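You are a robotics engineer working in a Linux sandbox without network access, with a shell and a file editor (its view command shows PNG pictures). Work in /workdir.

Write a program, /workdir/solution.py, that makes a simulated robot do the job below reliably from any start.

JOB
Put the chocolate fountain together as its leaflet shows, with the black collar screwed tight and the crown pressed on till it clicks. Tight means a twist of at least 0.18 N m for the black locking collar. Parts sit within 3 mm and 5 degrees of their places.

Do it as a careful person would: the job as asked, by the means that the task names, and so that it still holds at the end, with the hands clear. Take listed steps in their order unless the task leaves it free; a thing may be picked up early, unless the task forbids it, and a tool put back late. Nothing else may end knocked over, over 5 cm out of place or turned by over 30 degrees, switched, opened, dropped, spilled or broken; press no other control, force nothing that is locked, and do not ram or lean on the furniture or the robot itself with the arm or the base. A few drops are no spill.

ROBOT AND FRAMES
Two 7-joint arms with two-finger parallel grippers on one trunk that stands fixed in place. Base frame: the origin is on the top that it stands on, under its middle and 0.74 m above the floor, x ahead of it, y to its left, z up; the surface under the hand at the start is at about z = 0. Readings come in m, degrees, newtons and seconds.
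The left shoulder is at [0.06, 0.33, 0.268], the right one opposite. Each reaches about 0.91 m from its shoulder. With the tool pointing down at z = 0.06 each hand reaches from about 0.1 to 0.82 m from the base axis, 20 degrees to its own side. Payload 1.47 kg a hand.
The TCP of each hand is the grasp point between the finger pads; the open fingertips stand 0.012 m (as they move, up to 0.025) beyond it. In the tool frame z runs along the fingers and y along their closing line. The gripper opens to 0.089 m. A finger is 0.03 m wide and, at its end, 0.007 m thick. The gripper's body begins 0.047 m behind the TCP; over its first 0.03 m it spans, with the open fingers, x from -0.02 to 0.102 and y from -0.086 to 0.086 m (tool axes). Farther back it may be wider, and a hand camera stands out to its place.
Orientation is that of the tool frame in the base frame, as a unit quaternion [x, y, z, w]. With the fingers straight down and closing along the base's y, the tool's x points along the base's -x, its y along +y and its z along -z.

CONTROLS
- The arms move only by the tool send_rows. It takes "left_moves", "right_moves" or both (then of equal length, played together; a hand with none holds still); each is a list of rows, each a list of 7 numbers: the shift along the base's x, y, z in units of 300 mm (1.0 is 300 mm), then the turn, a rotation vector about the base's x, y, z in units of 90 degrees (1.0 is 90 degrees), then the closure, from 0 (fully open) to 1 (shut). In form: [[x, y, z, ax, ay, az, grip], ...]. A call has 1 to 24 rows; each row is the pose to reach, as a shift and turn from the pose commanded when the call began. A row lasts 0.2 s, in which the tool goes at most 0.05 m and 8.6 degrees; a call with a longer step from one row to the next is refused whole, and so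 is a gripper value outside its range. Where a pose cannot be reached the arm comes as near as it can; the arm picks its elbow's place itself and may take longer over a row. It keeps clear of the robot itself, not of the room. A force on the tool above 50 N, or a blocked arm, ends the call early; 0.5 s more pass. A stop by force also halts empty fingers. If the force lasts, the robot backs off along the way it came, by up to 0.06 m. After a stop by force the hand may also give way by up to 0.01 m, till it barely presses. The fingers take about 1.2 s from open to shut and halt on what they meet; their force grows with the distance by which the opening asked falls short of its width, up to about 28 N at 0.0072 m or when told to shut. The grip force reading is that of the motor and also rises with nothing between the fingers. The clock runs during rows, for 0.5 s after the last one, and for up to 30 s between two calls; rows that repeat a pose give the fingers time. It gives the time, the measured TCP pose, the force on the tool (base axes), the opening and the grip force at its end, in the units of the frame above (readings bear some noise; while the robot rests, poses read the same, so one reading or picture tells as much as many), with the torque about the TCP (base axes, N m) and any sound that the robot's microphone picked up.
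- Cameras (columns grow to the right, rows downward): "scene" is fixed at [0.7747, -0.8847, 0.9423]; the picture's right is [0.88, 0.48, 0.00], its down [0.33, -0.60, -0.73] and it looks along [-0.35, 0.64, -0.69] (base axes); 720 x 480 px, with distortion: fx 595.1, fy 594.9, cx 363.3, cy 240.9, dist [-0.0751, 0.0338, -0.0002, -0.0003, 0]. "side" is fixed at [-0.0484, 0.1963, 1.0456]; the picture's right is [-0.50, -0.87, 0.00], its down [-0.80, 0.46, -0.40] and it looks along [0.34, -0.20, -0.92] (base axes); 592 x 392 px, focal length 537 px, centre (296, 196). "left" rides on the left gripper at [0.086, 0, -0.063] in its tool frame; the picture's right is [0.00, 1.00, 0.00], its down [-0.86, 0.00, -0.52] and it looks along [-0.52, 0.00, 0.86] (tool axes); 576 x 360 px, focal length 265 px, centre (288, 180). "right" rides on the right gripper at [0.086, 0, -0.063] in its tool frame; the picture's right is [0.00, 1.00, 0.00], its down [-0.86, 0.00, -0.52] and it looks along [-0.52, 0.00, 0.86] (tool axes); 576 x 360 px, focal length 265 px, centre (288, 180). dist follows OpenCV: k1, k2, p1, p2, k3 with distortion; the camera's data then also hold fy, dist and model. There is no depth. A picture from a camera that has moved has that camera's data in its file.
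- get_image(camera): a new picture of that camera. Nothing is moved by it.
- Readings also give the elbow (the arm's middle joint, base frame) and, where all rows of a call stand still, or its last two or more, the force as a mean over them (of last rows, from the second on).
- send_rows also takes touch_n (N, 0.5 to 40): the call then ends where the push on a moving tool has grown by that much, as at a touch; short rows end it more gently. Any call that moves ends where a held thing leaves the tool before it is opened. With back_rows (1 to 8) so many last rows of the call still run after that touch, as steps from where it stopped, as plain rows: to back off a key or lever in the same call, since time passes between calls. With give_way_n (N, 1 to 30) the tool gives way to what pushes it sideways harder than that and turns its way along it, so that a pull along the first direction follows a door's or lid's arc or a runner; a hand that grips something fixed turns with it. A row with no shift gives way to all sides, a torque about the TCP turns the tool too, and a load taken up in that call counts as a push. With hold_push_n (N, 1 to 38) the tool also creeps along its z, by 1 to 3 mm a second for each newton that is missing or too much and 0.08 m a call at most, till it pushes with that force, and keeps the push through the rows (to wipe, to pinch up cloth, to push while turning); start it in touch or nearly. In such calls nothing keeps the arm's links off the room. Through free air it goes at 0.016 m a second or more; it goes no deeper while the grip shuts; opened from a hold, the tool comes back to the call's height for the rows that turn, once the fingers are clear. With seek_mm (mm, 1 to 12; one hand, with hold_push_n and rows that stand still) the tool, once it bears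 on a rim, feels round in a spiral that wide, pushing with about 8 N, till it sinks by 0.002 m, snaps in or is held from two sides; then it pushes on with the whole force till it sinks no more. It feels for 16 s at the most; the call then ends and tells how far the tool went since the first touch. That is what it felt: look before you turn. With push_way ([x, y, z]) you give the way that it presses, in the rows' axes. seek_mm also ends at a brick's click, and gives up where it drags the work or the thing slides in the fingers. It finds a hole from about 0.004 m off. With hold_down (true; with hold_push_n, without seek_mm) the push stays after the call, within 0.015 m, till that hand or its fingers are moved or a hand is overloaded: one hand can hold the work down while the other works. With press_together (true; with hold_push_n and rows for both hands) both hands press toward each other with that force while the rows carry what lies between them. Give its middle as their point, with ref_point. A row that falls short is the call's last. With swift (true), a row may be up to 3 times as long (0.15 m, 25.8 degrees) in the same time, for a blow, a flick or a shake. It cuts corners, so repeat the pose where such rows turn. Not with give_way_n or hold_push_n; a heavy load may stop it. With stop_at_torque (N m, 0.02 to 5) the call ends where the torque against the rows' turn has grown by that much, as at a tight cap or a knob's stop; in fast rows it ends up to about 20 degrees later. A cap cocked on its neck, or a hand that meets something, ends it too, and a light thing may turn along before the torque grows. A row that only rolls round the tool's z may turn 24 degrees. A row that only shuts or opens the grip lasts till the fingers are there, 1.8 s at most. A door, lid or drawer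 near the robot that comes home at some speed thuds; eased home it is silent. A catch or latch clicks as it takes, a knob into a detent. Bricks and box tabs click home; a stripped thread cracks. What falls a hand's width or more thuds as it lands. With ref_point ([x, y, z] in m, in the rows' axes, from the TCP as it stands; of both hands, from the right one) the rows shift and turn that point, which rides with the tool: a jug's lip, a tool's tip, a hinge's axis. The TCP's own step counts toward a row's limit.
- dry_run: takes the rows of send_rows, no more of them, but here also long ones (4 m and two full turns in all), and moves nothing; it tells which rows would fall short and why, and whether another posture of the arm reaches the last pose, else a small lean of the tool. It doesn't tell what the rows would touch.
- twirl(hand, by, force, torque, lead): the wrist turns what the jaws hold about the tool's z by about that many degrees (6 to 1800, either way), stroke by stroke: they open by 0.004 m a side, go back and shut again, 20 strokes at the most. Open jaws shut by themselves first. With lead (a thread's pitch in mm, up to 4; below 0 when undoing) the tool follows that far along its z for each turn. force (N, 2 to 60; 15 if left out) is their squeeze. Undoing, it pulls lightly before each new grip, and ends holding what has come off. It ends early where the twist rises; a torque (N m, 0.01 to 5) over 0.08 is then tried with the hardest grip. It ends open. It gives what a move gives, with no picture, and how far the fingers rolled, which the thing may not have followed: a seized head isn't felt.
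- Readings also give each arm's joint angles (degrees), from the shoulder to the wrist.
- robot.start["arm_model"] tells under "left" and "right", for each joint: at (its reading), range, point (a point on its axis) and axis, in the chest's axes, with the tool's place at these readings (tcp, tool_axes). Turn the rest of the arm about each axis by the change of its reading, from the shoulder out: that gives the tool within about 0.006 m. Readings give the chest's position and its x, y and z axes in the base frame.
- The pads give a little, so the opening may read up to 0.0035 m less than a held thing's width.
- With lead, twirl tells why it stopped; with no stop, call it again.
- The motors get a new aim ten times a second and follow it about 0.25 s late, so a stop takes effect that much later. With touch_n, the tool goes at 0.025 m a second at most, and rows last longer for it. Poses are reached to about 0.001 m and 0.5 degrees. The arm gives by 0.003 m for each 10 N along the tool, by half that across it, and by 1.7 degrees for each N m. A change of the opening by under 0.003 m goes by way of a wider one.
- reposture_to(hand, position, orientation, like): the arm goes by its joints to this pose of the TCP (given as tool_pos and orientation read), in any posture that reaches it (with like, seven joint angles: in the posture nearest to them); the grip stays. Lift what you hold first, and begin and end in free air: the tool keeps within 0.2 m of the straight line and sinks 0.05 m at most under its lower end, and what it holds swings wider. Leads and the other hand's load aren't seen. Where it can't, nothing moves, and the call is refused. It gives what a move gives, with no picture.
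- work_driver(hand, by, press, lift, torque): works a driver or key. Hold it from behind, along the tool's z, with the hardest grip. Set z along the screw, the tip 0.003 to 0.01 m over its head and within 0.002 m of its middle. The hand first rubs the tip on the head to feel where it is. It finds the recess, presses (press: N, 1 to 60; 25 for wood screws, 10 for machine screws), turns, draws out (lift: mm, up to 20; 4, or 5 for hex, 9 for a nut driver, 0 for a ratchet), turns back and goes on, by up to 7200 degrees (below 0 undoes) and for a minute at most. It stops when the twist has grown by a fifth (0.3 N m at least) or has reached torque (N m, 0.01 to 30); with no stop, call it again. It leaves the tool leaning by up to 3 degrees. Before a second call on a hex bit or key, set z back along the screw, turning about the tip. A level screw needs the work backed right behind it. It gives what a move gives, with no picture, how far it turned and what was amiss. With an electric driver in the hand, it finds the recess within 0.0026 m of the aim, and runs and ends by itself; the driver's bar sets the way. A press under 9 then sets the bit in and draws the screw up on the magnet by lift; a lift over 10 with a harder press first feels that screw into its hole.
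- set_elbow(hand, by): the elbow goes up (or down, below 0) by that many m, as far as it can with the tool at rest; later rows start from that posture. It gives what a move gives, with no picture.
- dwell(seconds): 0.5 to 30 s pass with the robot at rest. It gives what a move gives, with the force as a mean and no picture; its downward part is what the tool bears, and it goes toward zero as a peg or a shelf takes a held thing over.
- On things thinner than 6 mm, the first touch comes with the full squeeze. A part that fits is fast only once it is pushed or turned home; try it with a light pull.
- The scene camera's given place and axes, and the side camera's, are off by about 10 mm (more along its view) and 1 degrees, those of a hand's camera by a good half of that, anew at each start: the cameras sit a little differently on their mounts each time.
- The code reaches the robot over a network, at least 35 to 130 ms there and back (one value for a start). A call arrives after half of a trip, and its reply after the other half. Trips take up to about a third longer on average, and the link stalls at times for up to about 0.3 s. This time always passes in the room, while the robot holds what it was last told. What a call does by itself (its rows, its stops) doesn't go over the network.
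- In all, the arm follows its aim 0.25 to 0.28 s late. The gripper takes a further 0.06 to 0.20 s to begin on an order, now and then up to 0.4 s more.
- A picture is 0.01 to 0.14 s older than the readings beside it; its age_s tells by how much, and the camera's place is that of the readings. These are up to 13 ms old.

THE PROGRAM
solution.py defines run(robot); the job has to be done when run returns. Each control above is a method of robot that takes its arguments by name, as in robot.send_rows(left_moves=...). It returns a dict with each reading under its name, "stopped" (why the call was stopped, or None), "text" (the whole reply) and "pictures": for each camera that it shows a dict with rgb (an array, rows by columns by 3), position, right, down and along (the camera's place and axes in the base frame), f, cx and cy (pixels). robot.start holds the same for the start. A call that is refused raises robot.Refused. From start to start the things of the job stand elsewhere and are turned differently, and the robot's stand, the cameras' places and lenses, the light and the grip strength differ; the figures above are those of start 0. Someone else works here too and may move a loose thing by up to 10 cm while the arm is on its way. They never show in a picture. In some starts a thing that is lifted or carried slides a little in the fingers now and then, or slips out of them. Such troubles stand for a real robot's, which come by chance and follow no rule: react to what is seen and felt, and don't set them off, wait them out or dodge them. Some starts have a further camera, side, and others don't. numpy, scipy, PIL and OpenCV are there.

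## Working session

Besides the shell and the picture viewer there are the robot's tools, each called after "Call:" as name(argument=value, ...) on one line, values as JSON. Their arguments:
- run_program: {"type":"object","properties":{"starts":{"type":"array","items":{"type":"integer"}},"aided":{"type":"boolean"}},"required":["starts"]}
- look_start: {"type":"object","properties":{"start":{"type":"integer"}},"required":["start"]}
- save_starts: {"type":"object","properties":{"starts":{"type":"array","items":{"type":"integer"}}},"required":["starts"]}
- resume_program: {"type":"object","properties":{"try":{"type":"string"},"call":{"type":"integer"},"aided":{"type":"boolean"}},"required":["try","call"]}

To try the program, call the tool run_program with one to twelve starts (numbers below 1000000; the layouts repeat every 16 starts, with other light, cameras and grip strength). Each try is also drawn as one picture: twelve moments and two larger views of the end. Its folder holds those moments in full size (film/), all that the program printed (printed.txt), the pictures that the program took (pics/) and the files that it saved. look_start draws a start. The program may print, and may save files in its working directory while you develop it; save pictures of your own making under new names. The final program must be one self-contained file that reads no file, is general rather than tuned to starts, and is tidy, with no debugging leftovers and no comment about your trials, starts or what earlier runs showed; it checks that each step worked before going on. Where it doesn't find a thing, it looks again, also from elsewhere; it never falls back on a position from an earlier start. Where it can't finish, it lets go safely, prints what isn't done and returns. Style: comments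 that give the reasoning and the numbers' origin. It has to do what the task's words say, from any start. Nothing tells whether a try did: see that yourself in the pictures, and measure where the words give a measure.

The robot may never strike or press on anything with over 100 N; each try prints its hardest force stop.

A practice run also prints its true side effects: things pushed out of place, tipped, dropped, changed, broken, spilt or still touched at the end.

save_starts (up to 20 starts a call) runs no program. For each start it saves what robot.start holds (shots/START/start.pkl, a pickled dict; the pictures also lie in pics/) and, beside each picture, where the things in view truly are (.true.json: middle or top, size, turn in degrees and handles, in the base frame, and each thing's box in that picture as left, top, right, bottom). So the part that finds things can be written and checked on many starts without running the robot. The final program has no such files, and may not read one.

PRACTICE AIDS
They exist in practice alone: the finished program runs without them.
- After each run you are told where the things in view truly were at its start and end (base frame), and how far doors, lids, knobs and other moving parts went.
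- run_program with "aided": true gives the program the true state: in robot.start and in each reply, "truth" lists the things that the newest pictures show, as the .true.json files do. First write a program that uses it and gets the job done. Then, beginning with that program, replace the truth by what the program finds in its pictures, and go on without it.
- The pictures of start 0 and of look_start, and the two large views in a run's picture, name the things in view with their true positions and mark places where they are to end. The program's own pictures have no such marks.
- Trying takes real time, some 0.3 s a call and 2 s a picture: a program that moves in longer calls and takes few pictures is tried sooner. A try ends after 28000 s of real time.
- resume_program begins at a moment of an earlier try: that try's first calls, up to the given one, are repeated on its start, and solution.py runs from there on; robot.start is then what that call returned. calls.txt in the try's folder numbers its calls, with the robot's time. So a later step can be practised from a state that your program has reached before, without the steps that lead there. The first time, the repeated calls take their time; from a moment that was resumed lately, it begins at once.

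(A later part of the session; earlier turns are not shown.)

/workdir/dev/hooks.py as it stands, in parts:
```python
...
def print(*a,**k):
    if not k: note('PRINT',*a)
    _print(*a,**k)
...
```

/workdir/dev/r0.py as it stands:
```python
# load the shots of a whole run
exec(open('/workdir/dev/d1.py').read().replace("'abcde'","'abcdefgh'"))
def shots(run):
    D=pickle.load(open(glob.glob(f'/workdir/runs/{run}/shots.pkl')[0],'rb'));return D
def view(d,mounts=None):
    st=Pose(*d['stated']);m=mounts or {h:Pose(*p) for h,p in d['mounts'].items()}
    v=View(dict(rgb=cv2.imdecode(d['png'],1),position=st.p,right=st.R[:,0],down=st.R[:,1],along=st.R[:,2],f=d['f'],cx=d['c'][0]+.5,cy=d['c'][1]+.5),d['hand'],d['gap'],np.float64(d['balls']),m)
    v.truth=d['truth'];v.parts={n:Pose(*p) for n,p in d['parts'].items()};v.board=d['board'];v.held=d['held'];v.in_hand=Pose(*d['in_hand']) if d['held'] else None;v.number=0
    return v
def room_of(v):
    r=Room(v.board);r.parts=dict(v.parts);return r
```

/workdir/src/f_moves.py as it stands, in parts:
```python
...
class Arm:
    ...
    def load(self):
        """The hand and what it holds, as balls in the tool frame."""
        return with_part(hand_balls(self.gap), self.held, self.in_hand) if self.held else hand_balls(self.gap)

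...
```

```bash
cd /workdir && cat dev/hooks.py dev/sum.py dev/mk.sh dev/r2.py; ls runs | tail -5; ls runs/022* | head -30
```

```text
# ---- development hooks: log to files, never steer
import pickle, traceback, os
np.set_printoptions(precision=1, suppress=True, linewidth=200)
NAMES={'black locking collar':'collar','brown crown cup':'crown','chocolate fountain base':'base','cream auger':'auger','large steel tier':'large tier','medium steel tier':'medium tier','small steel tier':'small tier','red sealing ring':'ring','steel chocolate basin':'basin','stepped steel tower':'tower','teal fountain board':'board','chocolate fountain leaflet':'leaflet'}
TR={};SHOTS=[];LOGF=[];CTX={'clock':0,'n':0,'depth':0,'job':None,'cpu':time.process_time(),'t0':time.time(),'trouble':0}
def note(*a):
    if not LOGF: LOGF.append(open('log.txt','w'))
    print('%4.0f %4.0f'%(CTX['clock'],time.time()-CTX['t0']),'  '*CTX['depth'],*a,file=LOGF[0],flush=True)
def err(name,pose):
    t=TR.get(name)
    if pose is None: return 'none'+(' true %s t%s'%(t['centre'],t['tilt']) if t else '')
    m=pose.to_world(SHAPES[name].middle);s='at %s tilt %.1f'%(m*1000,angle_between(pose.axis,UP))
    if t:
        c=np.array(t['centre'])
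        if name=='base': c=c+.005*np.array([np.cos(np.radians(t['yaw']+90)),np.sin(np.radians(t['yaw']+90)),0])
        s+=' ERR %s dt %.0f'%((m-c)*1000,angle_between(pose.axis,UP)-t['tilt'])+(' (old)' if t['n']!=CTX['pic'] else '')
    return s
_call=Link.call
def _logged(self,control,**k):
    CTX['n']+=1;before=self.reply;raw=getattr(self.robot,control);got={}
    class R:
        Refused=self.robot.Refused
        def __getattr__(s,n):
            def f(**kk): got['r']=raw(**kk);return got['r']
            return f
    robot,self.robot=self.robot,R()
    try: return _call(self,control,**k)
    finally:
        self.robot=robot;r=got.get('r')
        if r is None: note('REFUSED',control)
        else:
            CTX['clock']=r.get('clock',CTX['clock'])
            if r.get('truth'):
                CTX['pic']=CTX['n'];t=r['truth'];t=t['things'] if isinstance(t,dict) else t
                if control=='get_image':
                    for x in t:
                        n=NAMES.get(x['name'],x['name']);o=TR.get(n);job=CTX['job']
                        if o and job and n in job.room.parts and o.get('free') and np.linalg.norm(np.subtract(o['centre'],x['centre']))>.004: note('MOVED',n,o['centre'],'->',x['centre'],'tilt',x['tilt'])
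                        TR[n]=dict(x,n=CTX['n'],free=job and n in job.room.parts)
            extra={a:b for a,b in r.items() if not a.startswith(('stopped in','left_','right_','chest','left joints','right joints')) and a not in('pictures','text','truth','clock','stopped','arm_model')}
            h=k.get('hand') or ('left' if 'left_moves' in k else 'right')
            opts={a:b for a,b in k.items() if a not in('left_moves','right_moves','hand','position','orientation','like','camera')}
            if control!='get_image':
                q=np.array(r[h+'_joint angles']);F=np.array(r[h+'_wrist_force'])
                if extra or (r['stopped'] and 'changed by' not in r['stopped']) or control=='twirl' or np.abs(F).max()>9 or abs(r[h+'_wrist_torque'][2])>.12 or os.environ.get('ALL') or ('like' in k and np.abs(q-k['like']).max()>20):
                    note('.',CTX['n'],control,h,opts,'p',np.array(r[h+'_tool_pos'])*1000,'F',F,'T',np.array(r[h+'_wrist_torque'])*100,'gap %.1f'%(r[h+'_finger_gap']*1000),extra or '',(r['stopped'] or '')[:70],np.round(q-k['like']) if 'like' in k else '')
Link.call=_logged
def wrap(cls,meth,after=None,show=True):
    f=getattr(cls,meth)
    def g(self,*a,**k):
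        names=[x if isinstance(x,str) else x.hand for x in a if isinstance(x,(str,Arm))]
        if show: note(meth,*names);CTX['depth']+=1
        t=time.process_time()
        try: r=f(self,*a,**k)
        except Trouble as e: note('TROUBLE in',meth,e);CTX['trouble']+=3*(meth=='find');raise
        finally:
            if show: CTX['depth']-=1
        if after: after(self,r,time.process_time()-t,*a,**k)
        return r
    setattr(cls,meth,g)
def _pic(s,v,t,arm):
    if len(SHOTS)>85 or CTX['trouble']>5: raise RuntimeError('dev limit')
    P=lambda p:(p.p,p.R)
    SHOTS.append(dict(n=CTX['n'],clock=CTX['clock'],hand=v.hand,gap=v.gap,balls=np.float32(v.robot_balls),png=cv2.imencode('.png',v.rgb)[1],stated=P(v.stated),f=v.focal,c=v.centre,
        mounts={h:P(m) for h,m in s.mounts.items()},truth=dict(TR),parts={n:P(p) for n,p in s.room.parts.items()},board=s.room.board,held=arm.held,in_hand=P(arm.in_hand) if arm.held else None,q=arm.q,qo=arm.other.q));v.number=len(SHOTS)-1
wrap(Scout,'picture',_pic,False)
def _survey(s,r,t):
    note('cpu %.0f'%t,'mounts',[(m.p*1000,Rotation.from_matrix(m.R).as_rotvec()*1000) for m in s.mounts.values()])
    for n,p in s.room.parts.items(): note('  ',n,err(n,p))
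wrap(Scout,'survey',_survey);wrap(Scout,'inspect');wrap(Scout,'find')
wrap(Scout,'confirm',lambda s,r,t,name,view:note('confirm',name,'#%d'%view.number,r,'m %.2f'%match([view],name,s.room.parts[name],s.room.without(name)),'views',len(s.seen[name]),err(name,s.room.parts[name])),False)
def _held(s,V,t,arm,**k):
    v=V[0]
    p=v.tool*arm.in_hand;g=CTX['job'].grip.pose;nom=v.tool*g.inverse();m=SHAPES[arm.held].middle
    note('held',arm.held,'#%d'%v.number,'a',*['%.2f'%agreement([u],arm.held,p,s.room.without(arm.held))[0] for u in V],'slide',(p.to_world(m)-nom.to_world(m))@v.tool.R*1000,np.degrees(np.cross(nom.axis,p.axis)@v.tool.R),err(arm.held,p))
wrap(Scout,'measure_held',_held,False)
wrap(Scout,'track',lambda s,r,t,v,*a:note('track #%d'%v[-1].number,r,err('base',s.room.parts['base'])),False)
def _shows(s,r,t,name,v):
    pose,others,sh=s.room.parts[name],s.room.without(name),grid(0.0015,0.0005,(-0.001,0,0.001))
    note('shows',name,'#%d'%v.number,r,'m %.2f'%match([v],name,pose.moved(sh[agreement([v],name,pose,others,sh).argmax()]),others),err(name,pose))
wrap(Scout,'shows',_shows,False)
def _choose(s,r,t,name):
    goal,(arm,plan,option,grip)=r
    note('chose',arm.hand,'cost %.0f'%plan.cost,'lean %.0f'%angle_between(grip.pose.axis,-UP),'width %.1f open %.1f'%(grip.width*1000,grip.opening*1000),'q',np.round(plan.posture),'goal',goal.pose.p*1000,'cpu %.0f'%t)
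wrap(Job,'choose',_choose,False)
wrap(Job,'pick',lambda s,r,t,arm,*a:note('gripped gap %.1f'%(arm.gap*1000),'F',arm.reading('wrist_force'),'grip',arm.reading('grasp_force')),False)
wrap(Job,'carry',lambda s,r,t,arm,*a:note('carried gap %.1f'%(arm.gap*1000),'q',np.round(arm.q),'F',arm.reading('wrist_force')),False)
def _sink(arm,r,t,*a):
    p=arm.tool*arm.in_hand;g=CTX['job'].seat_goal(arm.held).pose;note('sank',arm.held,r,'off',(p.p-g.p)*1000)
wrap(Arm,'sink',_sink,False)
def _wrench(arm,r,t,about):
    p=arm.tool*arm.in_hand;g=CTX['job'].seat_goal(arm.held).pose;note('  probe off',(p.p-g.p)*1000,'F',r[0],'T',r[1]*100)
wrap(Arm,'wrench',_wrench,False)
for _m in ('mount','tighten','press','press_home','set_down','withdraw'): wrap(Job,_m)
wrap(Job,'recover',lambda s,r,t:CTX.update(trouble=CTX['trouble']+1))
_print=print
def print(*a,**k):
    if not k: note('PRINT',*a)
    _print(*a,**k)
_run=run
def run(robot):
    init=Job.__init__
    def i(s,r): init(s,r);CTX['job']=s
    Job.__init__=i
    try: _run(robot)
    except Exception: note(traceback.format_exc());print('CRASH')
    note('END calls',CTX['n'],'pics',len(SHOTS),'cpu %.0f'%(time.process_time()-CTX['cpu']))
    note('TRUE',{n:(np.array(t['centre'])*1000,t['tilt']) for n,t in TR.items()})
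    pickle.dump(SHOTS,open('shots.pkl','wb'))
# sum.py run [-v]: one block per start
import sys,re,glob
for d in sorted(glob.glob('/workdir/runs/%s_start*'%sys.argv[1]),key=lambda d:int(d.split('start')[-1])):
    try: L=open(d+'/log.txt').read().split('\n')
    except OSError: print(d,'no log');continue
    out=[];odd=[];cur=None
    for l in L:
        w=l.split()
        if len(w)<3: continue
        t,k=w[0],w[2]
        if k=='mount': cur=[''.join(x[:4] for x in w[3:4]),''];out.append(cur)
        elif cur and k=='chose': cur[1]+=w[3][0].upper()
        elif cur and k=='held': cur[1]+='h';idle=True
        elif cur and k=='probe': cur[1]+='.'*(not idle);idle=False
        elif cur and k=='sank': z=float(re.findall(r'-?[\d.]+',l.split('off')[1])[2]);cur[1]+='(%.0f)'%z
        elif cur and k=='shows': cur[1]+=' '+re.search(r'm 0(\.\d+)',l).group(1)
        if k in('PRINT','MOVED','Traceback','find') and not(k=='MOVED' and 'collar [0.3' in l and '0.1]' in l) or ('heard' in l and 'snap' not in l) or (k=='track' and 'False' in l) or 'Error' in l or (k=='.' and re.search('stopped|left the|out of reach',l) and not re.search('twirl|changed by',l)):
            x=' '.join(w[2:]);x=re.sub(r' p \[.*gap','',x)
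            if not x.startswith('PRINT The fountain is put'): odd.append(t+' '+x[:150])
        if k=='END': end=t+'s '+' '.join(w[3:])
    ok=any('The fountain is put' in l for l in L)
    print('== %s %s %s: '%(d.split('_')[-1],'OK' if ok else 'FAIL',end)+' | '.join(a+' '+b for a,b in out))
    for o in odd[:int(sys.argv[2]) if len(sys.argv)>2 else 10]: print('     ',o)
#!/bin/bash
# mk.sh letters files...
cd /workdir; L=$1; shift
(for ((i=0;i<${#L};i++)); do cat src/${L:$i:1}_*.py; done; cat "$@" </dev/null) > solution.py
python3 -c "import solution"
# r2.py run cols k shot[:name[:box]]...   draws shots with the model at the believed pose
exec(open('/workdir/dev/r0.py').read())
D=shots(sys.argv[1]);I=[];k=float(sys.argv[3])
for a in sys.argv[4:]:
    a=a.split(':');v=view(D[int(a[0])]);P=dict(v.parts)
    if v.held: P[v.held]=v.tool*v.in_hand
    tr=[Trace.of_part(v,n,P[n],[it for it in P.items() if it[0]!=n],every=5) for n in (a[1].split(',') if len(a)>1 and a[1] else []) if n in P]
    im=draw(v,tr,box=(576,360),k=int(k),gam=.8) if k>1 else draw(v,tr,k=1,gam=.8)
    im=np.ascontiguousarray(im[::-1,::-1]);cv2.putText(im,a[0],(4,14),0,.5,(0,255,255),1);I.append(im)
sheet(I,int(sys.argv[2]))
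022_start2
022_start3
022_start4
022_start5
022_start9
runs/022_start1:
calls.txt
film
film.png
log.txt
pics
printed.txt
shots.pkl
solution.py

runs/022_start10:
calls.txt
film
film.png
log.txt
pics
printed.txt
shots.pkl
solution.py

runs/022_start14:
calls.txt
film
film.png
log.txt
pics
printed.txt
shots.pkl
solution.py
```

```bash
cd /workdir && sed -n '/mount basin/,/mount collar/p' runs/022_start3/log.txt | cut -c1-330; echo ......; sed -n '/mount auger/,/mount tower/p' runs/022_start3/log.txt | cut -c1-300;  cat dev/r0.py
```

```text
 129  243  mount basin
 132  248    chose left cost 36 lean 32 width 7.0 open 23.0 q [  7.  28.  -9. 113.  27.  67. 116.] goal [384.8   1.   90. ] cpu 1
 141  258    MOVED basin [0.43, 0.202, 0.026] -> [0.449, 0.267, 0.026] tilt 0
 141  259    confirm basin #15 False m 0.16 views 3 at [430.7 202.5  25.3] tilt 0.0 ERR [-18.3 -64.5  -0.7] dt 0
 141  259    TROUBLE in pick the basin is not where it was
 141  259    PRINT While fitting the basin: the basin is not where it was.
 141  259    recover
 141  259    find basin
 151  275      inspect basin
 155  280        confirm basin #18 True m 0.86 views 3 at [449.3 267.5  25.3] tilt 0.0 ERR [ 0.3  0.5 -0.7] dt 0
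 159  285    chose left cost 45 lean 32 width 7.0 open 23.0 q [  7.  36. -13.  99.  21.  77. 104.] goal [384.8   1.   90. ] cpu 1
 167  292    . 88 reposture_to left {} p [674.  330.7 280.4] F [-1.  -1.3  0.3] T [ 3.  3. -1.] gap 23.0 {'stops so far': '1, the hardest at 50 N', 'stopped (left hand)': 'the force on the tool passed its limit at 50 N (the readings are from after the stop); the commanded pose is now the measured one'} stopped (left hand): the f
 167  292    TROUBLE in pick the left arm was stopped on its way: stopped (left hand): the force on the tool passed its limit at 50 N (the readings are from after the stop); the commanded pose is now the measured one
 167  292    PRINT While fitting the basin: the left arm was stopped on its way: stopped (left hand): the force on the tool passed its limit at 50 N (the readings are from after the stop); the commanded pose is now the measured one.
 167  292    recover
 169  294    . 89 reposture_to left {} p [476.4 114.2 801.8] F [ 0.5  0.8 -0.3] T [0. 1. 1.] gap 23.0 {'stops so far': '1, the hardest at 50 N'}  [ 3. -0. -2.  1. -0. -1.  0.]
 169  295    chose left cost 50 lean 32 width 7.0 open 23.0 q [ 34.  45. -52. 104.  48.  85.  96.] goal [384.8   1.   90. ] cpu 1
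 171  297    . 90 reposture_to left {} p [685.6 344.8 653.8] F [-3.3 -2.7 -0.1] T [ 20. -16.  49.] gap 23.0 {'stops so far': '1, the hardest at 50 N'}  [-1.  0.  2. -1. -1.  0.  1.]
 172  298    . 91 reposture_to left {} p [687.2 346.6 643.4] F [-0.6  0.6 -0.7] T [ 0. -3.  1.] gap 23.0 {'stops so far': '2, the hardest at 50 N', 'stopped (left hand)': 'the force on the tool passed its limit at 50 N (the readings are from after the stop); the commanded pose is now the measured one'} stopped (left hand): the f
 172  298    TROUBLE in pick the left arm was stopped on its way: stopped (left hand): the force on the tool passed its limit at 50 N (the readings are from after the stop); the commanded pose is now the measured one
 172  298    PRINT While fitting the basin: the left arm was stopped on its way: stopped (left hand): the force on the tool passed its limit at 50 N (the readings are from after the stop); the commanded pose is now the measured one.
 172  298    recover
 174  301    . 92 reposture_to left {} p [475.3 115.3 802.9] F [-0.2  0.2 -0.9] T [-1.  0.  1.] gap 23.0 {'stops so far': '2, the hardest at 50 N'}  [-1. -0.  0.  1.  0. -1. -0.]
 174  301    chose left cost 52 lean 32 width 7.0 open 23.0 q [  9.  16.  27. 134. -47.  55.  56.] goal [384.8   1.   90. ] cpu 1
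 178  304    . 93 reposture_to left {} p [567.   74.6 415.9] F [ 0.5  0.4 -0.1] T [2. 1. 0.] gap 23.0 {'stops so far': '2, the hardest at 50 N'}  [ 7.  0. -8. -0.  0. -0. -0.]
 179  307    . 94 reposture_to left {} p [418.6 154.5  94.3] F [ 0.  -0.5  0.3] T [ 2. -1.  2.] gap 23.0 {'stops so far': '2, the hardest at 50 N'}  [-0.  0.  0.  0. -0.  0.  0.]
 180  308    . 95 send_rows left {} p [419.1 154.4  94.6] F [ 0.1  0.5 -0.3] T [1. 0. 2.] gap 23.0 {'stops so far': '2, the hardest at 50 N'}  
 180  310    confirm basin #19 True m 0.72 views 4 at [449.3 267.4  25.3] tilt 0.0 ERR [ 0.3  0.4 -0.7] dt 0
 182  312    . 97 send_rows left {} p [421.7 167.9  68.6] F [ 0.1  0.1 -0.2] T [ 2. -2. -1.] gap 23.0 {'stops so far': '2, the hardest at 50 N'}  
 184  315    . 98 send_rows left {'touch_n': 5} p [427.2 183.6  44.8] F [-0.4  0.5  0. ] T [ 2. -2. -1.] gap 23.0 {'stops so far': '2, the hardest at 50 N'}  
 186  318    . 99 send_rows left {} p [427.1 183.7  44.4] F [-0.2 -0.8 -0.2] T [-14.  -1.   1.] gap 5.7 {'stops so far': '2, the hardest at 50 N'}  
 186  318    gripped gap 5.7 F [-0.2 -0.8 -0.2] grip 23.4
 187  321    . 100 send_rows left {} p [427.2 183.5  79.6] F [ 0.4  0.  -2.2] T [-9.  7. -1.] gap 5.7 {'stops so far': '2, the hardest at 50 N'}  
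 189  325    . 101 reposture_to left {} p [357.3 153.5  88.2] F [ 0.   0.3 -2.2] T [-8. 17.  0.] gap 5.7 {'stops so far': '2, the hardest at 50 N'}  [ 1.  0. -1. -0. -0.  0.  0.]
 191  329    . 102 send_rows left {} p [357.5 154.1 182.3] F [-0.6 -0.1 -1.1] T [-9. 15.  0.] gap 5.7 {'stops so far': '2, the hardest at 50 N'}  
 194  335    . 103 send_rows left {} p [309.4 -44.1 180.1] F [-0.4 -0.2 -2. ] T [-10.  16.   2.] gap 5.7 {'stops so far': '2, the hardest at 50 N'}  
 194  335    carried gap 5.7 q [ 23.   5.  48. 124. -39.  66.  32.] F [-0.4 -0.2 -2. ]
 194  339    track #20 True at [384.8   1.   68.5] tilt 0.0 ERR [-0.2 -1.  -0.5] dt 0
 194  339    held basin #20 a 0.62 slide [ 0.5 -0.4  0.6] [ 0.5 -0.1  0. ] at [385.7  -0.6 161.4] tilt 0.8 ERR [-0.3  0.4 -1.6] dt -0
 197  343    . 105 send_rows left {} p [309.3 -41.8 174. ] F [-0.3  0.1 -2.1] T [-9. 14.  0.] gap 5.7 {'stops so far': '2, the hardest at 50 N'}  
 198  345    . 106 send_rows left {} p [309.2 -41.9 174. ] F [-0.3 -0.6 -2.1] T [-6. 12.  1.] gap 5.7 {'stops so far': '2, the hardest at 50 N'}  
 198  345      probe off [ 0.5  0.2 47.8] F [ 0.1  0.1 -2.1] T [ 2.9 -3.8  0.2]
 203  355    . 107 send_rows left {'touch_n': 3} p [309.1 -41.7 126.5] F [ 0.2  0.1 -1.5] T [-5. 13.  0.] gap 5.7 {'stops so far': '2, the hardest at 50 N'}  
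 204  359    . 108 send_rows left {'touch_n': 3} p [309.2 -41.9 125.4] F [ 0.8  0.2 -1.8] T [-11.  12.   0.] gap 5.7 {'stops so far': '2, the hardest at 50 N'} stopped in row 3 (left hand): the force on the tool changed by as much 
 204  359    sank basin True off [ 0.5  0.2 -0.8]
 206  361    . 109 send_rows left {} p [309.2 -41.9 125.4] F [-0.4  0.4  0.8] T [ 0. -1.  0.] gap 22.6 {'stops so far': '2, the hardest at 50 N'}  
 208  363    . 110 send_rows left {} p [286.9 -53.8 168.7] F [-0.1  0.   0.2] T [-3.  1. -5.] gap 22.6 {'stops so far': '2, the hardest at 50 N'}  
 208  365    track #21 True at [384.8   1.   68.5] tilt 0.0 ERR [-0.2 -1.  -0.5] dt 0
 208  365    shows basin #21 True m 0.70 at [384.8   1.  106.3] tilt 0.0 ERR [-0.2  0.  -0.7] dt 0
 208  365  mount collar
......
 358  614  mount auger
 361  617    . 150 reposture_to left {} p [520.6  -6.6 488.2] F [-0.8 -0.2  0.6] T [-1.  2. -1.] gap 51.3 {'stops so far': '2, the hardest at 50 N'}  [-3. -0.  3.  0.  0. -0.  0.]
 362  618    . 151 reposture_to left {} p [474.  115.  803.1] F [ 0.1  0.1 -0.4] T [-3. -1.  0.] gap 51.3 {'stops so far': '2, the hardest at 50 N'}  [-6. -0.  4.  0.  1.  0. -1.]
 362  622    chose left cost 45 lean 0 width 24.0 open 40.0 q [ 93.  13. -30. 121.   8.  48.  88.] goal [385.2   2.2 109. ] cpu 3
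 367  626    . 152 reposture_to left {} p [466.7 -84.  489.9] F [-0.7 -0.1  0.4] T [-2. -2.  1.] gap 51.3 {'stops so far': '2, the hardest at 50 N'}  [-30.  -0.  31.   1.  -1.  -1.   1.]
 370  628    . 153 reposture_to left {} p [ 275.6 -109.4  182. ] F [-0.5 -0.5 -0.5] T [1. 1. 2.] gap 51.3 {'stops so far': '2, the hardest at 50 N'}  [-5. -0.  5. -0. -1. -0.  1.]
 371  629    . 154 send_rows left {} p [ 275.6 -109.3  181.9] F [-0.2 -0.8  0.7] T [ 1. -4. -2.] gap 40.2 {'stops so far': '2, the hardest at 50 N'}  
 371  631    confirm auger #27 False m 0.39 views 3 at [ 275.2 -108.    72.7] tilt 0.5 ERR [ 0.2  0.  -0.3] dt 0
 371  631    TROUBLE in pick the auger is not where it was
 371  631    PRINT While fitting the auger: the auger is not where it was.
 371  631    recover
 371  631    find auger
 374  634      . 156 reposture_to left {} p [464.2 -85.6 491.2] F [ 1.   0.2 -0.2] T [ 4. -1. -1.] gap 40.2 {'stops so far': '2, the hardest at 50 N'}  [ 19.   0. -20.   0.   1.  -0.  -0.]
 377  636      . 157 reposture_to left {} p [473.8 115.1 803.7] F [ 0.4  0.7 -0.3] T [-4.  4.  1.] gap 40.2 {'stops so far': '2, the hardest at 50 N'}  [ 1.  0. -0. -0. -0.  0.  0.]
 380  639      . 158 reposture_to right {} p [ 459.2 -413.9  565.4] F [-0.5 -0.7 -0.6] T [0. 2. 0.] gap 51.7 {'stops so far': '2, the hardest at 50 N'}  [ 2.  0. -1. -0. -1.  0.  1.]
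 382  641      . 159 reposture_to right {} p [ 459.8 -325.1  433.5] F [-0.8  0.  -0.4] T [ 0. -1.  0.] gap 51.7 {'stops so far': '2, the hardest at 50 N'}  [ 1.  0. -1.  0. -0.  0.  0.]
 383  642      . 160 reposture_to right {} p [ 408.6 -244.   316.5] F [-0.8 -0.3  0.1] T [-3. -3. -2.] gap 51.7 {'stops so far': '2, the hardest at 50 N'}  [-0. -0.  0.  0. -0.  0. -0.]
 385  644      . 161 reposture_to right {} p [ 316.3 -180.5  222.5] F [ 0.1 -0.7 -0.3] T [-1.  1. -4.] gap 51.7 {'stops so far': '2, the hardest at 50 N'}  [ 2. -0. -2.  0. -0. -0.  0.]
 388  648      . 163 reposture_to right {} p [180.8 -69.3 212.4] F [ 0.4  0.7 -0.3] T [2. 1. 3.] gap 51.7 {'stops so far': '2, the hardest at 50 N'}  [ 3.  1. -2.  0. -2. -1.  2.]
 388  652      inspect auger
 391  655        . 165 reposture_to right {} p [300.1 -86.4 245.4] F [-0.3 -0.4 -0.1] T [-2. -2.  3.] gap 51.7 {'stops so far': '2, the hardest at 50 N'}  [-3. -1.  2. -0.  2.  0. -2.]
 391  657        confirm auger #30 True m 0.51 views 3 at [ 275.2 -108.3   73. ] tilt 0.0 ERR [ 0.2 -0.3  0. ] dt 0
 394  660    . 167 reposture_to right {} p [ 455.4 -220.3  491. ] F [-0.1  0.6  0.7] T [-2.  2. -2.] gap 51.7 {'stops so far': '2, the hardest at 50 N'}  [-2. -0.  1.  0.  1. -0. -0.]
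 396  661    . 168 reposture_to right {} p [ 403.1 -490.3  700.4] F [-0.2 -1.   1. ] T [0. 3. 1.] gap 51.7 {'stops so far': '2, the hardest at 50 N'}  [ 2.  0. -1. -0. -1.  0.  0.]
 396  664    chose left cost 45 lean 0 width 24.0 open 40.0 q [ 82.  12. -19. 122.   5.  47.  60.] goal [385.2   2.2 109. ] cpu 3
 400  668    . 169 reposture_to left {} p [464.  -84.6 493.3] F [-0.5  0.1  0.8] T [1. 0. 2.] gap 40.2 {'stops so far': '2, the hardest at 50 N'}  [-22.  -0.  22.   0.  -1.  -0.   0.]
 402  669    . 170 reposture_to left {} p [ 275.6 -108.3  181.5] F [-0.3 -0.3 -0.6] T [-3. -2.  1.] gap 40.2 {'stops so far': '2, the hardest at 50 N'}  [-4. -0.  4.  0. -1. -0.  1.]
 403  670    . 171 send_rows left {} p [ 275.4 -108.6  181.6] F [-0.1  0.1  0.1] T [-1.  2.  3.] gap 40.2 {'stops so far': '2, the hardest at 50 N'}  
 403  672    confirm auger #31 True m 0.43 views 4 at [ 275.2 -108.1   73. ] tilt 0.0 ERR [ 0.2 -0.1  0. ] dt 0
 405  674    . 173 send_rows left {} p [ 273.6 -108.6  153.1] F [-0.4  0.2  0.2] T [-3. -2. -1.] gap 40.2 {'stops so far': '2, the hardest at 50 N'}  
 408  676    . 174 send_rows left {'touch_n': 5} p [ 275.6 -109.   123.2] F [-0.6  0.5 -0.4] T [ 2. -1. -4.] gap 40.2 {'stops so far': '2, the hardest at 50 N'}  
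 409  678    . 175 send_rows left {} p [ 274.9 -108.9  123.6] F [-0.4 -0.3  0. ] T [0. 0. 0.] gap 23.1 {'stops so far': '2, the hardest at 50 N'}  
 409  678    gripped gap 23.1 F [-0.4 -0.3  0. ] grip 24.3
 411  681    . 176 send_rows left {} p [ 275.6 -107.4  156.8] F [-0.1  0.6  0.5] T [ 0.  4. -2.] gap 23.1 {'stops so far': '2, the hardest at 50 N'}  
 413  684    . 177 reposture_to left {} p [297.  -86.4 167. ] F [ 0.2  0.1 -0.2] T [ 1. -3.  1.] gap 23.1 {'stops so far': '2, the hardest at 50 N'}  [-1.  0.  1. -0.  0.  0.  0.]
 414  687    . 178 send_rows left {} p [296.2 -86.9 260.3] F [-0.4 -0.4 -0.3] T [ 1. -1.  3.] gap 23.1 {'stops so far': '2, the hardest at 50 N'}  
 416  690    . 179 send_rows left {} p [384.7   2.  257.8] F [0.6 0.3 0. ] T [ 3. -1. -2.] gap 23.1 {'stops so far': '2, the hardest at 50 N'}  
 416  690    carried gap 23.1 q [ 82.  -3. -36. 115.  -2.  68.  77.] F [0.6 0.3 0. ]
 416  693    track #32 True at [385.2   2.6  68.5] tilt 0.0 ERR [ 0.2  0.6 -0.5] dt 0
 416  693    held auger #32 a 0.52 slide [-0.  -0.1  1.2] [ 0.3 -0.8 -0. ] at [385.1   2.6 206.7] tilt 0.8 ERR [ 1.1  0.6 -0.3] dt 1
 418  695    . 181 send_rows left {} p [383.5   1.4 254.3] F [0.2 0.2 0.2] T [-3.  1. -1.] gap 23.1 {'stops so far': '2, the hardest at 50 N'}  
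 419  697    . 182 send_rows left {} p [383.6   1.5 254.1] F [ 0.4 -0.2 -0.1] T [0. 1. 1.] gap 23.1 {'stops so far': '2, the hardest at 50 N'}  
 419  697      probe off [-0.1 -0.7 30.1] F [ 0.2  0.  -0.3] T [-0.3  2.7  1. ]
 424  705    . 183 send_rows left {'touch_n': 3} p [384.    2.1 223.9] F [-0.4 -0.9  0.8] T [ 6. -2.  2.] gap 23.1 {'stops so far': '2, the hardest at 50 N'} stopped in row 19 (left hand): the force on the tool changed by as muc 
 424  705    sank auger True off [ 0.   0.  -0.1]
 425  708    . 184 send_rows left {} p [384.    2.  223.8] F [-0.3  0.   0. ] T [-6.  4. -2.] gap 39.4 {'stops so far': '2, the hardest at 50 N'}  
 427  710    . 185 send_rows left {} p [382.4   2.5 302.7] F [-0.1 -0.1 -0.3] T [-2. -4. -1.] gap 39.4 {'stops so far': '2, the hardest at 50 N'}  
 427  712    track #33 True at [385.6   3.   68.5] tilt 0.0 ERR [ 0.6  1.  -0.5] dt 0
 427  712    shows auger #33 True m 0.47 at [385.6   3.  173. ] tilt 0.0 ERR [0.6 1.  0. ] dt 0
 427  712  mount tower
# load the shots of a whole run
exec(open('/workdir/dev/d1.py').read().replace("'abcde'","'abcdefgh'"))
def shots(run):
    D=pickle.load(open(glob.glob(f'/workdir/runs/{run}/shots.pkl')[0],'rb'));return D
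def view(d,mounts=None):
    st=Pose(*d['stated']);m=mounts or {h:Pose(*p) for h,p in d['mounts'].items()}
    v=View(dict(rgb=cv2.imdecode(d['png'],1),position=st.p,right=st.R[:,0],down=st.R[:,1],along=st.R[:,2],f=d['f'],cx=d['c'][0]+.5,cy=d['c'][1]+.5),d['hand'],d['gap'],np.float64(d['balls']),m)
    v.truth=d['truth'];v.parts={n:Pose(*p) for n,p in d['parts'].items()};v.board=d['board'];v.held=d['held'];v.in_hand=Pose(*d['in_hand']) if d['held'] else None;v.number=0
    return v
def room_of(v):
    r=Room(v.board);r.parts=dict(v.parts);return r
```

```bash
cd /workdir && sed -n '/mount basin/,/mount collar/p' runs/022_start14/log.txt | cut -c1-260; echo ......; sed -n '/mount tower/,$p' runs/022_start14/log.txt | cut -c1-260
```

```text
 134  252  mount basin
 139  257    chose left cost 40 lean 32 width 7.0 open 23.0 q [-29.  22.  22. 125.  12.  61. 120.] goal [334.8  51.8  90. ] cpu 1
 142  260    . 73 reposture_to left {} p [634.4 385.4 723.7] F [-0.2 -0.8  0.2] T [ 0.  1. -4.] gap 88.8   [ 21.  -0. -22.   0.   1.  -0.  -1.]
 148  269    MOVED basin [0.38, 0.252, 0.026] -> [0.377, 0.323, 0.026] tilt 0
 148  270    confirm basin #15 False m 0.15 views 3 at [380.3 252.   25.3] tilt 0.0 ERR [  3.3 -71.   -0.7] dt 0
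 148  270    TROUBLE in pick the basin is not where it was
 148  270    PRINT While fitting the basin: the basin is not where it was.
 148  270    recover
 148  270    find basin
 158  285      inspect basin
 165  295        confirm basin #18 True m 0.68 views 3 at [377.2 323.3  25.3] tilt 0.0 ERR [ 0.2  0.3 -0.7] dt 0
 169  300    chose left cost 50 lean 32 width 7.0 open 23.0 q [  20.   19.    3.  127.  -22.   62. -112.] goal [334.8  51.8  90. ] cpu 1
 177  310    confirm basin #19 True m 0.63 views 4 at [377.2 323.3  25.3] tilt 0.0 ERR [ 0.2  0.3 -0.7] dt 0
 183  318    gripped gap 5.8 F [-0.2  0.1 -0.2] grip 27.2
 190  334    carried gap 5.8 q [ 36.  32.  20.  82. -13. 100. -92.] F [-0.2  1.1  2. ]
 190  338    track #20 True at [335.6  55.4  68.5] tilt 0.0 ERR [ 0.6  3.4 -0.5] dt 0
 190  338    held basin #20 a 0.38 slide [-14.9   0.3   4.6] [  1.6 -14.8  -9.1] at [346.   59.7 157.9] tilt 17.7 ERR [ 1.  -1.3  8.9] dt 7
 192  342    . 104 reposture_to left {} p [388.8 -15.8 183.7] F [ 2.   3.7 -2.2] T [  5. -32. -29.] gap 5.1   [-1. -0.  1.  0. -1. -0.  0.]
 192  342    carried gap 5.1 q [ 30.  35.  16.  78.   3. 103. -99.] F [ 2.   3.7 -2.2]
 208  384    track #22 False at [335.6  55.4  68.5] tilt 0.0 ERR [ 0.6  3.4 -0.5] dt 0 (old)
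 208  384    held basin #21 a 0.24 0.30 slide [-0.1  0.7  5.7] [0.4 6.5 4. ] at [325.4  49.1 163.7] tilt 24.7 ERR [-6.6  0.1 30.7] dt 7 (old)
 211  389    carried gap 5.1 q [ 35.  33.  20.  80. -14. 102. -81.] F [-3.3  1.  -1. ]
 226  429    track #24 False at [335.6  55.4  68.5] tilt 0.0 ERR [ 0.6  3.4 -0.5] dt 0 (old)
 226  429    held basin #23 a 0.22 0.26 slide [34.5  1.2  3.9] [ 5.9 26.1 16. ] at [308.8  32.7 159.7] tilt 25.6 ERR [-30.2 -23.3  29.7] dt 9 (old)
 230  435    carried gap 4.6 q [ 40.  38.  32.  81. -42. 110. -72.] F [-1.7  0.8  0.5]
 230  435    PRINT While fitting the basin: the basin does not stay put in the fingers.
 230  435    recover
 231  438      set_down left
 239  452        . 129 reposture_to left {} p [386.2 383.8  81.2] F [ 0.8 -0.7  0.1] T [ 1.  4. -1.] gap 0.0 {'stopped (left hand)': 'the held thing left the tool; the commanded pose is now the measured one'} stopped (left hand): the held thing left the tool; 
 239  452        TROUBLE in carry the part slipped out of the fingers
 239  452        TROUBLE in set_down the part slipped out of the fingers
 239  452      TROUBLE in recover the part slipped out of the fingers
 239  452    PRINT While fitting the basin: the part slipped out of the fingers.
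 239  452    recover
 240  453      . 130 send_rows left {} p [386.5 383.7  81.3] F [-0.9  0.6 -0.1] T [-2.  1.  3.] gap 0.0  stopped in row 1 (left hand): the held thing left the tool; the comman 
 240  453      TROUBLE in recover the part slipped out of the fingers
 240  453    PRINT While fitting the basin: the part slipped out of the fingers.
 240  453    recover
 244  456    find basin
 250  469      inspect basin
 256  479        confirm basin #27 True m 0.66 views 3 at [296.9 313.5  25.3] tilt 0.0 ERR [ 0.9  0.5 -0.7] dt 0
 261  485    chose left cost 45 lean 32 width 7.0 open 23.0 q [-20.  16.  16. 131.   2.  64. -80.] goal [335.6  55.4  90. ] cpu 1
 265  488    . 144 reposture_to left {} p [620.3 369.2 713.7] F [ 0.3 -0.3 -0.6] T [-1.  0. -1.] gap 22.9   [ 21.  -0. -20.   0.  -1.  -0.   1.]
 270  495    confirm basin #28 True m 0.68 views 4 at [296.8 313.5  25.3] tilt 0.0 ERR [ 0.8  0.5 -0.7] dt 0
 275  502    gripped gap 3.7 F [-0.2 -0.7 -0.9] grip 25.2
 282  514    carried gap 3.7 q [ -4.  10.  26. 115.  21.  77. -46.] F [-0.2  0.7 -1.6]
 282  517    track #29 True at [337.2  52.2  68.5] tilt 0.0 ERR [ 2.2  0.2 -0.5] dt 0
 282  517    held basin #29 a 0.65 slide [-0.5  0.5  0.3] [-0.3  0.2  0.1] at [338.6  56.  164.1] tilt 0.4 ERR [ 0.6  1.  -0.9] dt -1
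 286  522      probe off [-1.5  0.4 47.9] F [ 0.1 -0.1 -2. ] T [-0.6  3.3 -0.9]
 292  535    sank basin True off [-0.9  1.  -1. ]
 295  541    track #30 True at [336.   53.   68.5] tilt 0.0 ERR [ 1.   1.  -0.5] dt 0
 295  541    shows basin #30 True m 0.78 at [336.   53.  106.3] tilt 0.0 ERR [-0.   1.  -0.7] dt 0
 295  541  mount collar
......
 494  916  mount tower
 498 1035    TROUBLE in choose neither arm can take the tower from where it lies
 498 1035    PRINT While fitting the tower: neither arm can take the tower from where it lies.
 498 1035    recover
 498 1035    find tower
 535 1075      inspect tower
 544 1088        confirm tower #40 False m 0.05 views 1 at [274.  334.4  29.6] tilt 90.9 ERR [241.  475.4   8.6] dt -3
 551 1098        confirm tower #41 False m 0.11 views 1 at [274.  334.4  29.6] tilt 90.9 ERR [241.  475.4   8.6] dt -3
 551 1098      inspect tower
 555 1106        confirm tower #42 False m 0.15 views 1 at [210.2 333.1  92.4] tilt 4.6 ERR [177.2 474.1  71.4] dt -89
 558 1113        confirm tower #43 False m 0.11 views 1 at [210.2 333.1  92.4] tilt 4.6 ERR [177.2 474.1  71.4] dt -89
 589 1181      inspect tower
 607 1203        confirm tower #50 True m 0.54 views 4 at [  32.6 -141.    20.6] tilt 94.1 ERR [-0.4 -0.  -0.4] dt 0
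 611 1212    chose left cost 259 lean 75 width 41.6 open 57.6 q [ 68.  25.  32. 123. -46.  48. -48.] goal [336.4  52.2  93. ] cpu 4
 624 1235    confirm tower #51 True m 0.58 views 4 at [  33.7 -141.    19.5] tilt 94.1 ERR [ 0.7  0.  -1.5] dt 0
 624 1235    TROUBLE in pick the tower lies otherwise than it seemed
 624 1235    PRINT While fitting the tower: the tower lies otherwise than it seemed.
 624 1235    recover
 634 1257    chose left cost 408 lean 75 width 41.6 open 57.6 q [ 68.  26.  32. 123. -46.  48. -48.] goal [336.4  52.2  93. ] cpu 7
 646 1275    confirm tower #52 True m 0.60 views 4 at [  33.9 -140.9   19.5] tilt 94.2 ERR [ 0.9  0.1 -1.5] dt 0
 646 1275    TROUBLE in pick the tower lies otherwise than it seemed
 646 1275    PRINT While fitting the tower: the tower lies otherwise than it seemed.
 646 1275    recover
 656 1297    chose left cost 557 lean 75 width 41.6 open 57.6 q [ 68.  25.  32. 123. -46.  48. -48.] goal [336.4  52.2  93. ] cpu 6
 666 1315    confirm tower #53 True m 0.60 views 4 at [  33.9 -140.8   19.5] tilt 94.1 ERR [ 0.9  0.2 -1.5] dt 0
 666 1315    TROUBLE in pick the tower lies otherwise than it seemed
 666 1315    PRINT While fitting the tower: the tower lies otherwise than it seemed.
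 666 1315    recover
 676 1336    chose left cost 707 lean 75 width 41.6 open 57.6 q [ 68.  25.  32. 123. -46.  48. -48.] goal [336.4  52.2  93. ] cpu 7
 687 1354  Traceback (most recent call last):
  File "solution.py", line 1922, in run
    try: _run(robot)
         ~~~~^^^^^^^
  File "solution.py", line 1810, in run
    job.assemble()
    ~~~~~~~~~~~~^^
  File "solution.py", line 1794, in assemble
    self.mount(name)
    ~~~~~~~~~~^^^^^^
  File "solution.py", line 1871, in g
    try: r=f(self,*a,**k)
           ~^^^^^^^^^^^^^
  File "solution.py", line 1776, in mount
    self.transfer(name)
    ~~~~~~~~~~~~~^^^^^^
  File "solution.py", line 1672, in transfer
    self.pick(arm, name, plan, option, grip)
    ~~~~~~~~~^^^^^^^^^^^^^^^^^^^^^^^^^^^^^^^
  File "solution.py", line 1871, in g
    try: r=f(self,*a,**k)
           ~^^^^^^^^^^^^^
  File "solution.py", line 1559, in pick
    self.reach_round(arm, name, plan, option, grip)
    ~~~~~~~~~~~~~~~~^^^^^^^^^^^^^^^^^^^^^^^^^^^^^^^
  File "solution.py", line 1543, in reach_round
    if not self.scout.confirm(name, self.scout.picture(arm)):
                                    ~~~~~~~~~~~~~~~~~~^^^^^
  File "solution.py", line 1875, in g
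    if after: after(self,r,time.process_time()-t,*a,**k)
              ~~~~~^^^^^^^^^^^^^^^^^^^^^^^^^^^^^^^^^^^^^
  File "solution.py", line 1879, in _pic
    if len(SHOTS)>85 or CTX['trouble']>5: raise RuntimeError('dev limit')
                                          ^^^^^^^^^^^^^^^^^^^^^^^^^^^^^^^
RuntimeError: dev limit

 687 1354  PRINT CRASH
 687 1354  END calls 314 pics 54 cpu 236
 687 1354  TRUE {'ring': (array([336.,  52.,  87.]), 0), 'basin': (array([336.,  52., 106.]), 0), 'auger': (array([335.,  52., 173.]), 0), 'tower': (array([  33., -141.,   21.]), 94), 'large tier': (array([ 400., -123.,   25.]), 0), 'medium tier': (array([ 395
```

View /workdir/runs/022_start3/film.png

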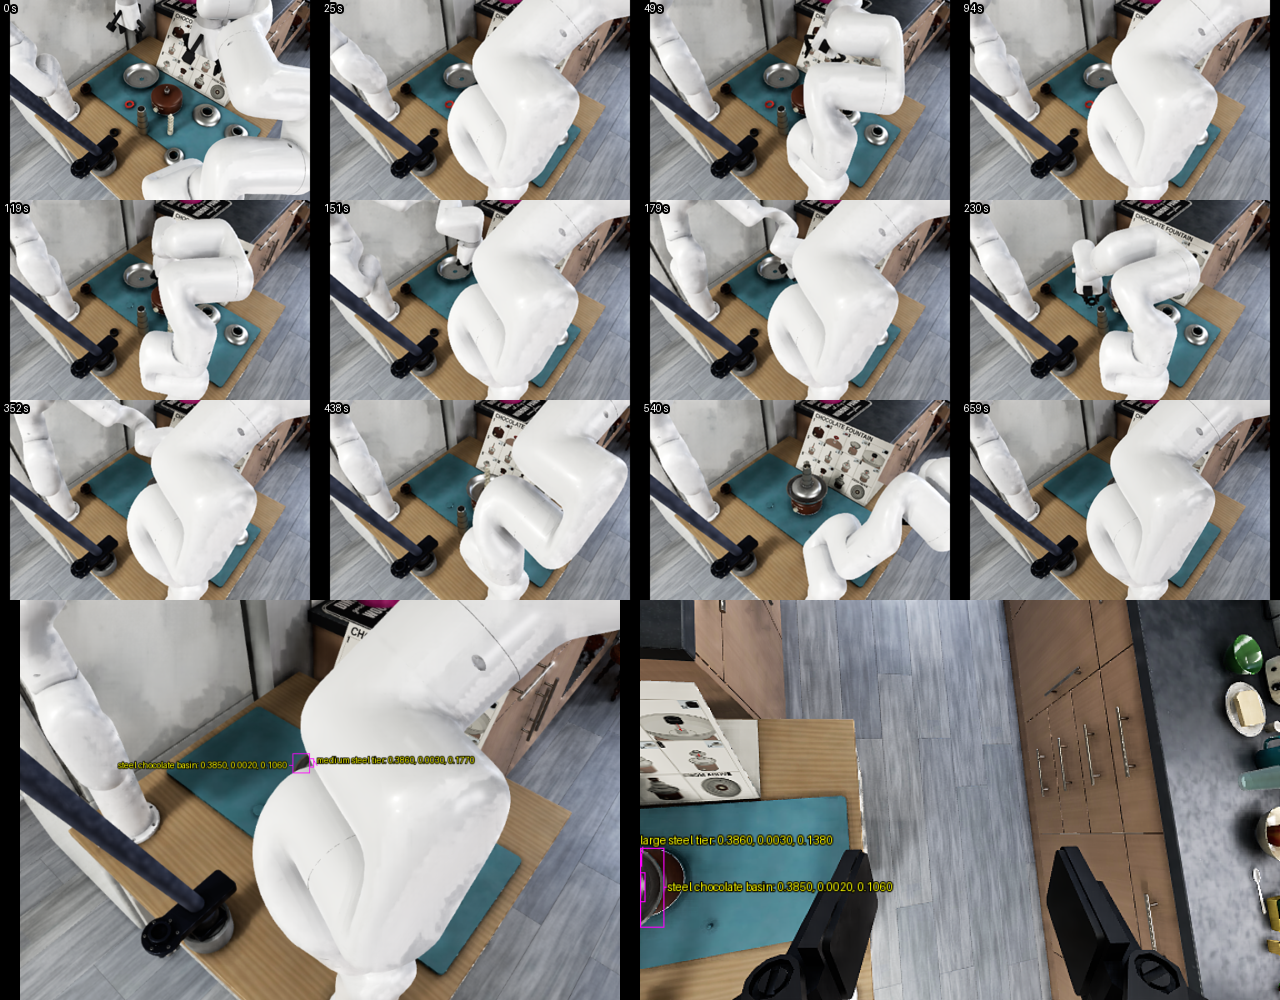

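```bash
cd /workdir && ls runs/022_start3/film runs/022_start3/pics | head -40; grep -n "" runs/022_start3/calls.txt | sed -n 84,96p | cut -c1-420; head -c 1500 runs/022_start3/printed.txt; python3 - <<'E'
import json,glob
for s in range(16):
    f=glob.glob('/workdir/shots/%d/*scene*.true.json'%s)+glob.glob('/workdir/shots/%d/pics/*scene*.true.json'%s)
    if not f: print(s,'none');continue
    t=json.load(open(f[0]));t=t['things'] if isinstance(t,dict) else t
    print(s,[(x['name'][:12],x.get('centre') or x.get('top'),x.get('size')) for x in t if not any(k in x['name'] for k in('tier','ring','collar','auger','tower','crown','basin','base'))])
E
```

```text
runs/022_start3/film:
00_0s.png
01_25s.png
02_49s.png
03_94s.png
04_119s.png
05_151s.png
06_179s.png
07_230s.png
08_352s.png
09_438s.png
10_540s.png
11_659s.png

runs/022_start3/pics:
000_left.json
000_left.png
000_right.json
000_right.png
000_scene.json
000_scene.png
000_side.json
000_side.png
007_left.json
007_left.png
013_left.json
013_left.png
017_left.json
017_left.png
022_right.json
022_right.png
026_right.json
026_right.png
028_right.json
028_right.png
031_right.json
031_right.png
036_right.json
036_right.png
040_right.json
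84:84 159.2 s reposture_to
85:85 162.0 s reposture_to
86:86 163.7 s reposture_to
87:87 165.4 s reposture_to
88:88 166.7 s reposture_to
89:89 168.9 s reposture_to
90:90 171.2 s reposture_to
91:91 172.2 s reposture_to
92:92 174.4 s reposture_to
93:93 177.5 s reposture_to
94:94 179.3 s reposture_to
95:95 180.3 s send_rows
96:96 180.7 s get_image
While fitting the basin: the basin is not where it was.
While fitting the basin: the left arm was stopped on its way: stopped (left hand): the force on the tool passed its limit at 50 N (the readings are from after the stop); the commanded pose is now the measured one.
While fitting the basin: the left arm was stopped on its way: stopped (left hand): the force on the tool passed its limit at 50 N (the readings are from after the stop); the commanded pose is now the measured one.
While fitting the auger: the auger is not where it was.
The fountain is put together: the collar is tight and the crown has clicked.
0 [('chocolate fo', [0.644, 0.002, 0.133], [0.42, 0.193, 0.265]), ('teal fountai', [0.375, 0.002, 0.011], [0.8, 0.33, 0.021])]
1 [('chocolate fo', [0.594, 0.052, 0.133], [0.42, 0.193, 0.265]), ('teal fountai', [0.325, 0.052, 0.011], [0.8, 0.33, 0.021])]
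2 [('chocolate fo', [0.594, 0.002, 0.133], [0.42, 0.193, 0.265]), ('teal fountai', [0.325, 0.002, 0.011], [0.8, 0.33, 0.021])]
3 [('teal fountai', [0.375, 0.002, 0.011], [0.8, 0.33, 0.021]), ('chocolate fo', [0.644, 0.002, 0.133], [0.42, 0.193, 0.265])]
4 [('teal fountai', [0.375, 0.002, 0.011], [0.8, 0.33, 0.021]), ('chocolate fo', [0.644, 0.002, 0.133], [0.42, 0.193, 0.265])]
5 [('teal fountai', [0.375, 0.002, 0.011], [0.8, 0.33, 0.021]), ('chocolate fo', [0.644, 0.002, 0.133], [0.42, 0.193, 0.265])]
6 [('teal fountai', [0.375, 0.052, 0.011], [0.8, 0.33, 0.021]), ('chocolate fo', [0.644, 0.052, 0.133], [0.42, 0.193, 0.265])]
7 [('teal fountai', [0.375, 0.002, 0.011], [0.8, 0.33, 0.021]), ('chocolate fo', [0.645, 0.016, 0.133], [0.42, 0.193, 0.265])]
8 [('teal fountai', [0.375, 0.052, 0.011], [0.8, 0.33, 0.021]), ('chocolate fo', [0.644, 0.052, 0.133], [0.42, 0.193, 0.265])]
9 [('teal fountai', [0.375, 0.002, 0.011], [0.8, 0.33, 0.021]), ('chocolate fo', [0.644, 0.002, 0.133], [0.42, 0.193, 0.265])]
10 [('teal fountai', [0.375, 0.002, 0.011], [0.8, 0.33, 0.021]), ('chocolate fo', [0.644, 0.002, 0.133], [0.42, 0.193, 0.265])]
11 [('teal fountai', [0.375, -0.048, 0.011], [0.8, 0.33, 0.021]), ('chocolate fo', [0.644, -0.048, 0.133], [0.42, 0.193, 0.265])]
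12 [('teal fountai', [0.375, 0.002, 0.011], [0.8, 0.33, 0.021]), ('chocolate fo', [0.645, 0.03, 0.133], [0.42, 0.193, 0.265])]
13 [('chocolate fo', [0.644, 0.002, 0.133], [0.42, 0.193, 0.265]), ('teal fountai', [0.375, 0.002, 0.011], [0.8, 0.33, 0.021])]
14 [('chocolate fo', [0.599, 0.047, 0.133], [0.42, 0.193, 0.265]), ('teal fountai', [0.325, 0.052, 0.011], [0.8, 0.33, 0.021])]
15 [('chocolate fo', [0.644, -0.048, 0.133], [0.42, 0.193, 0.265]), ('teal fountai', [0.375, -0.048, 0.011], [0.8, 0.33, 0.021])]
```

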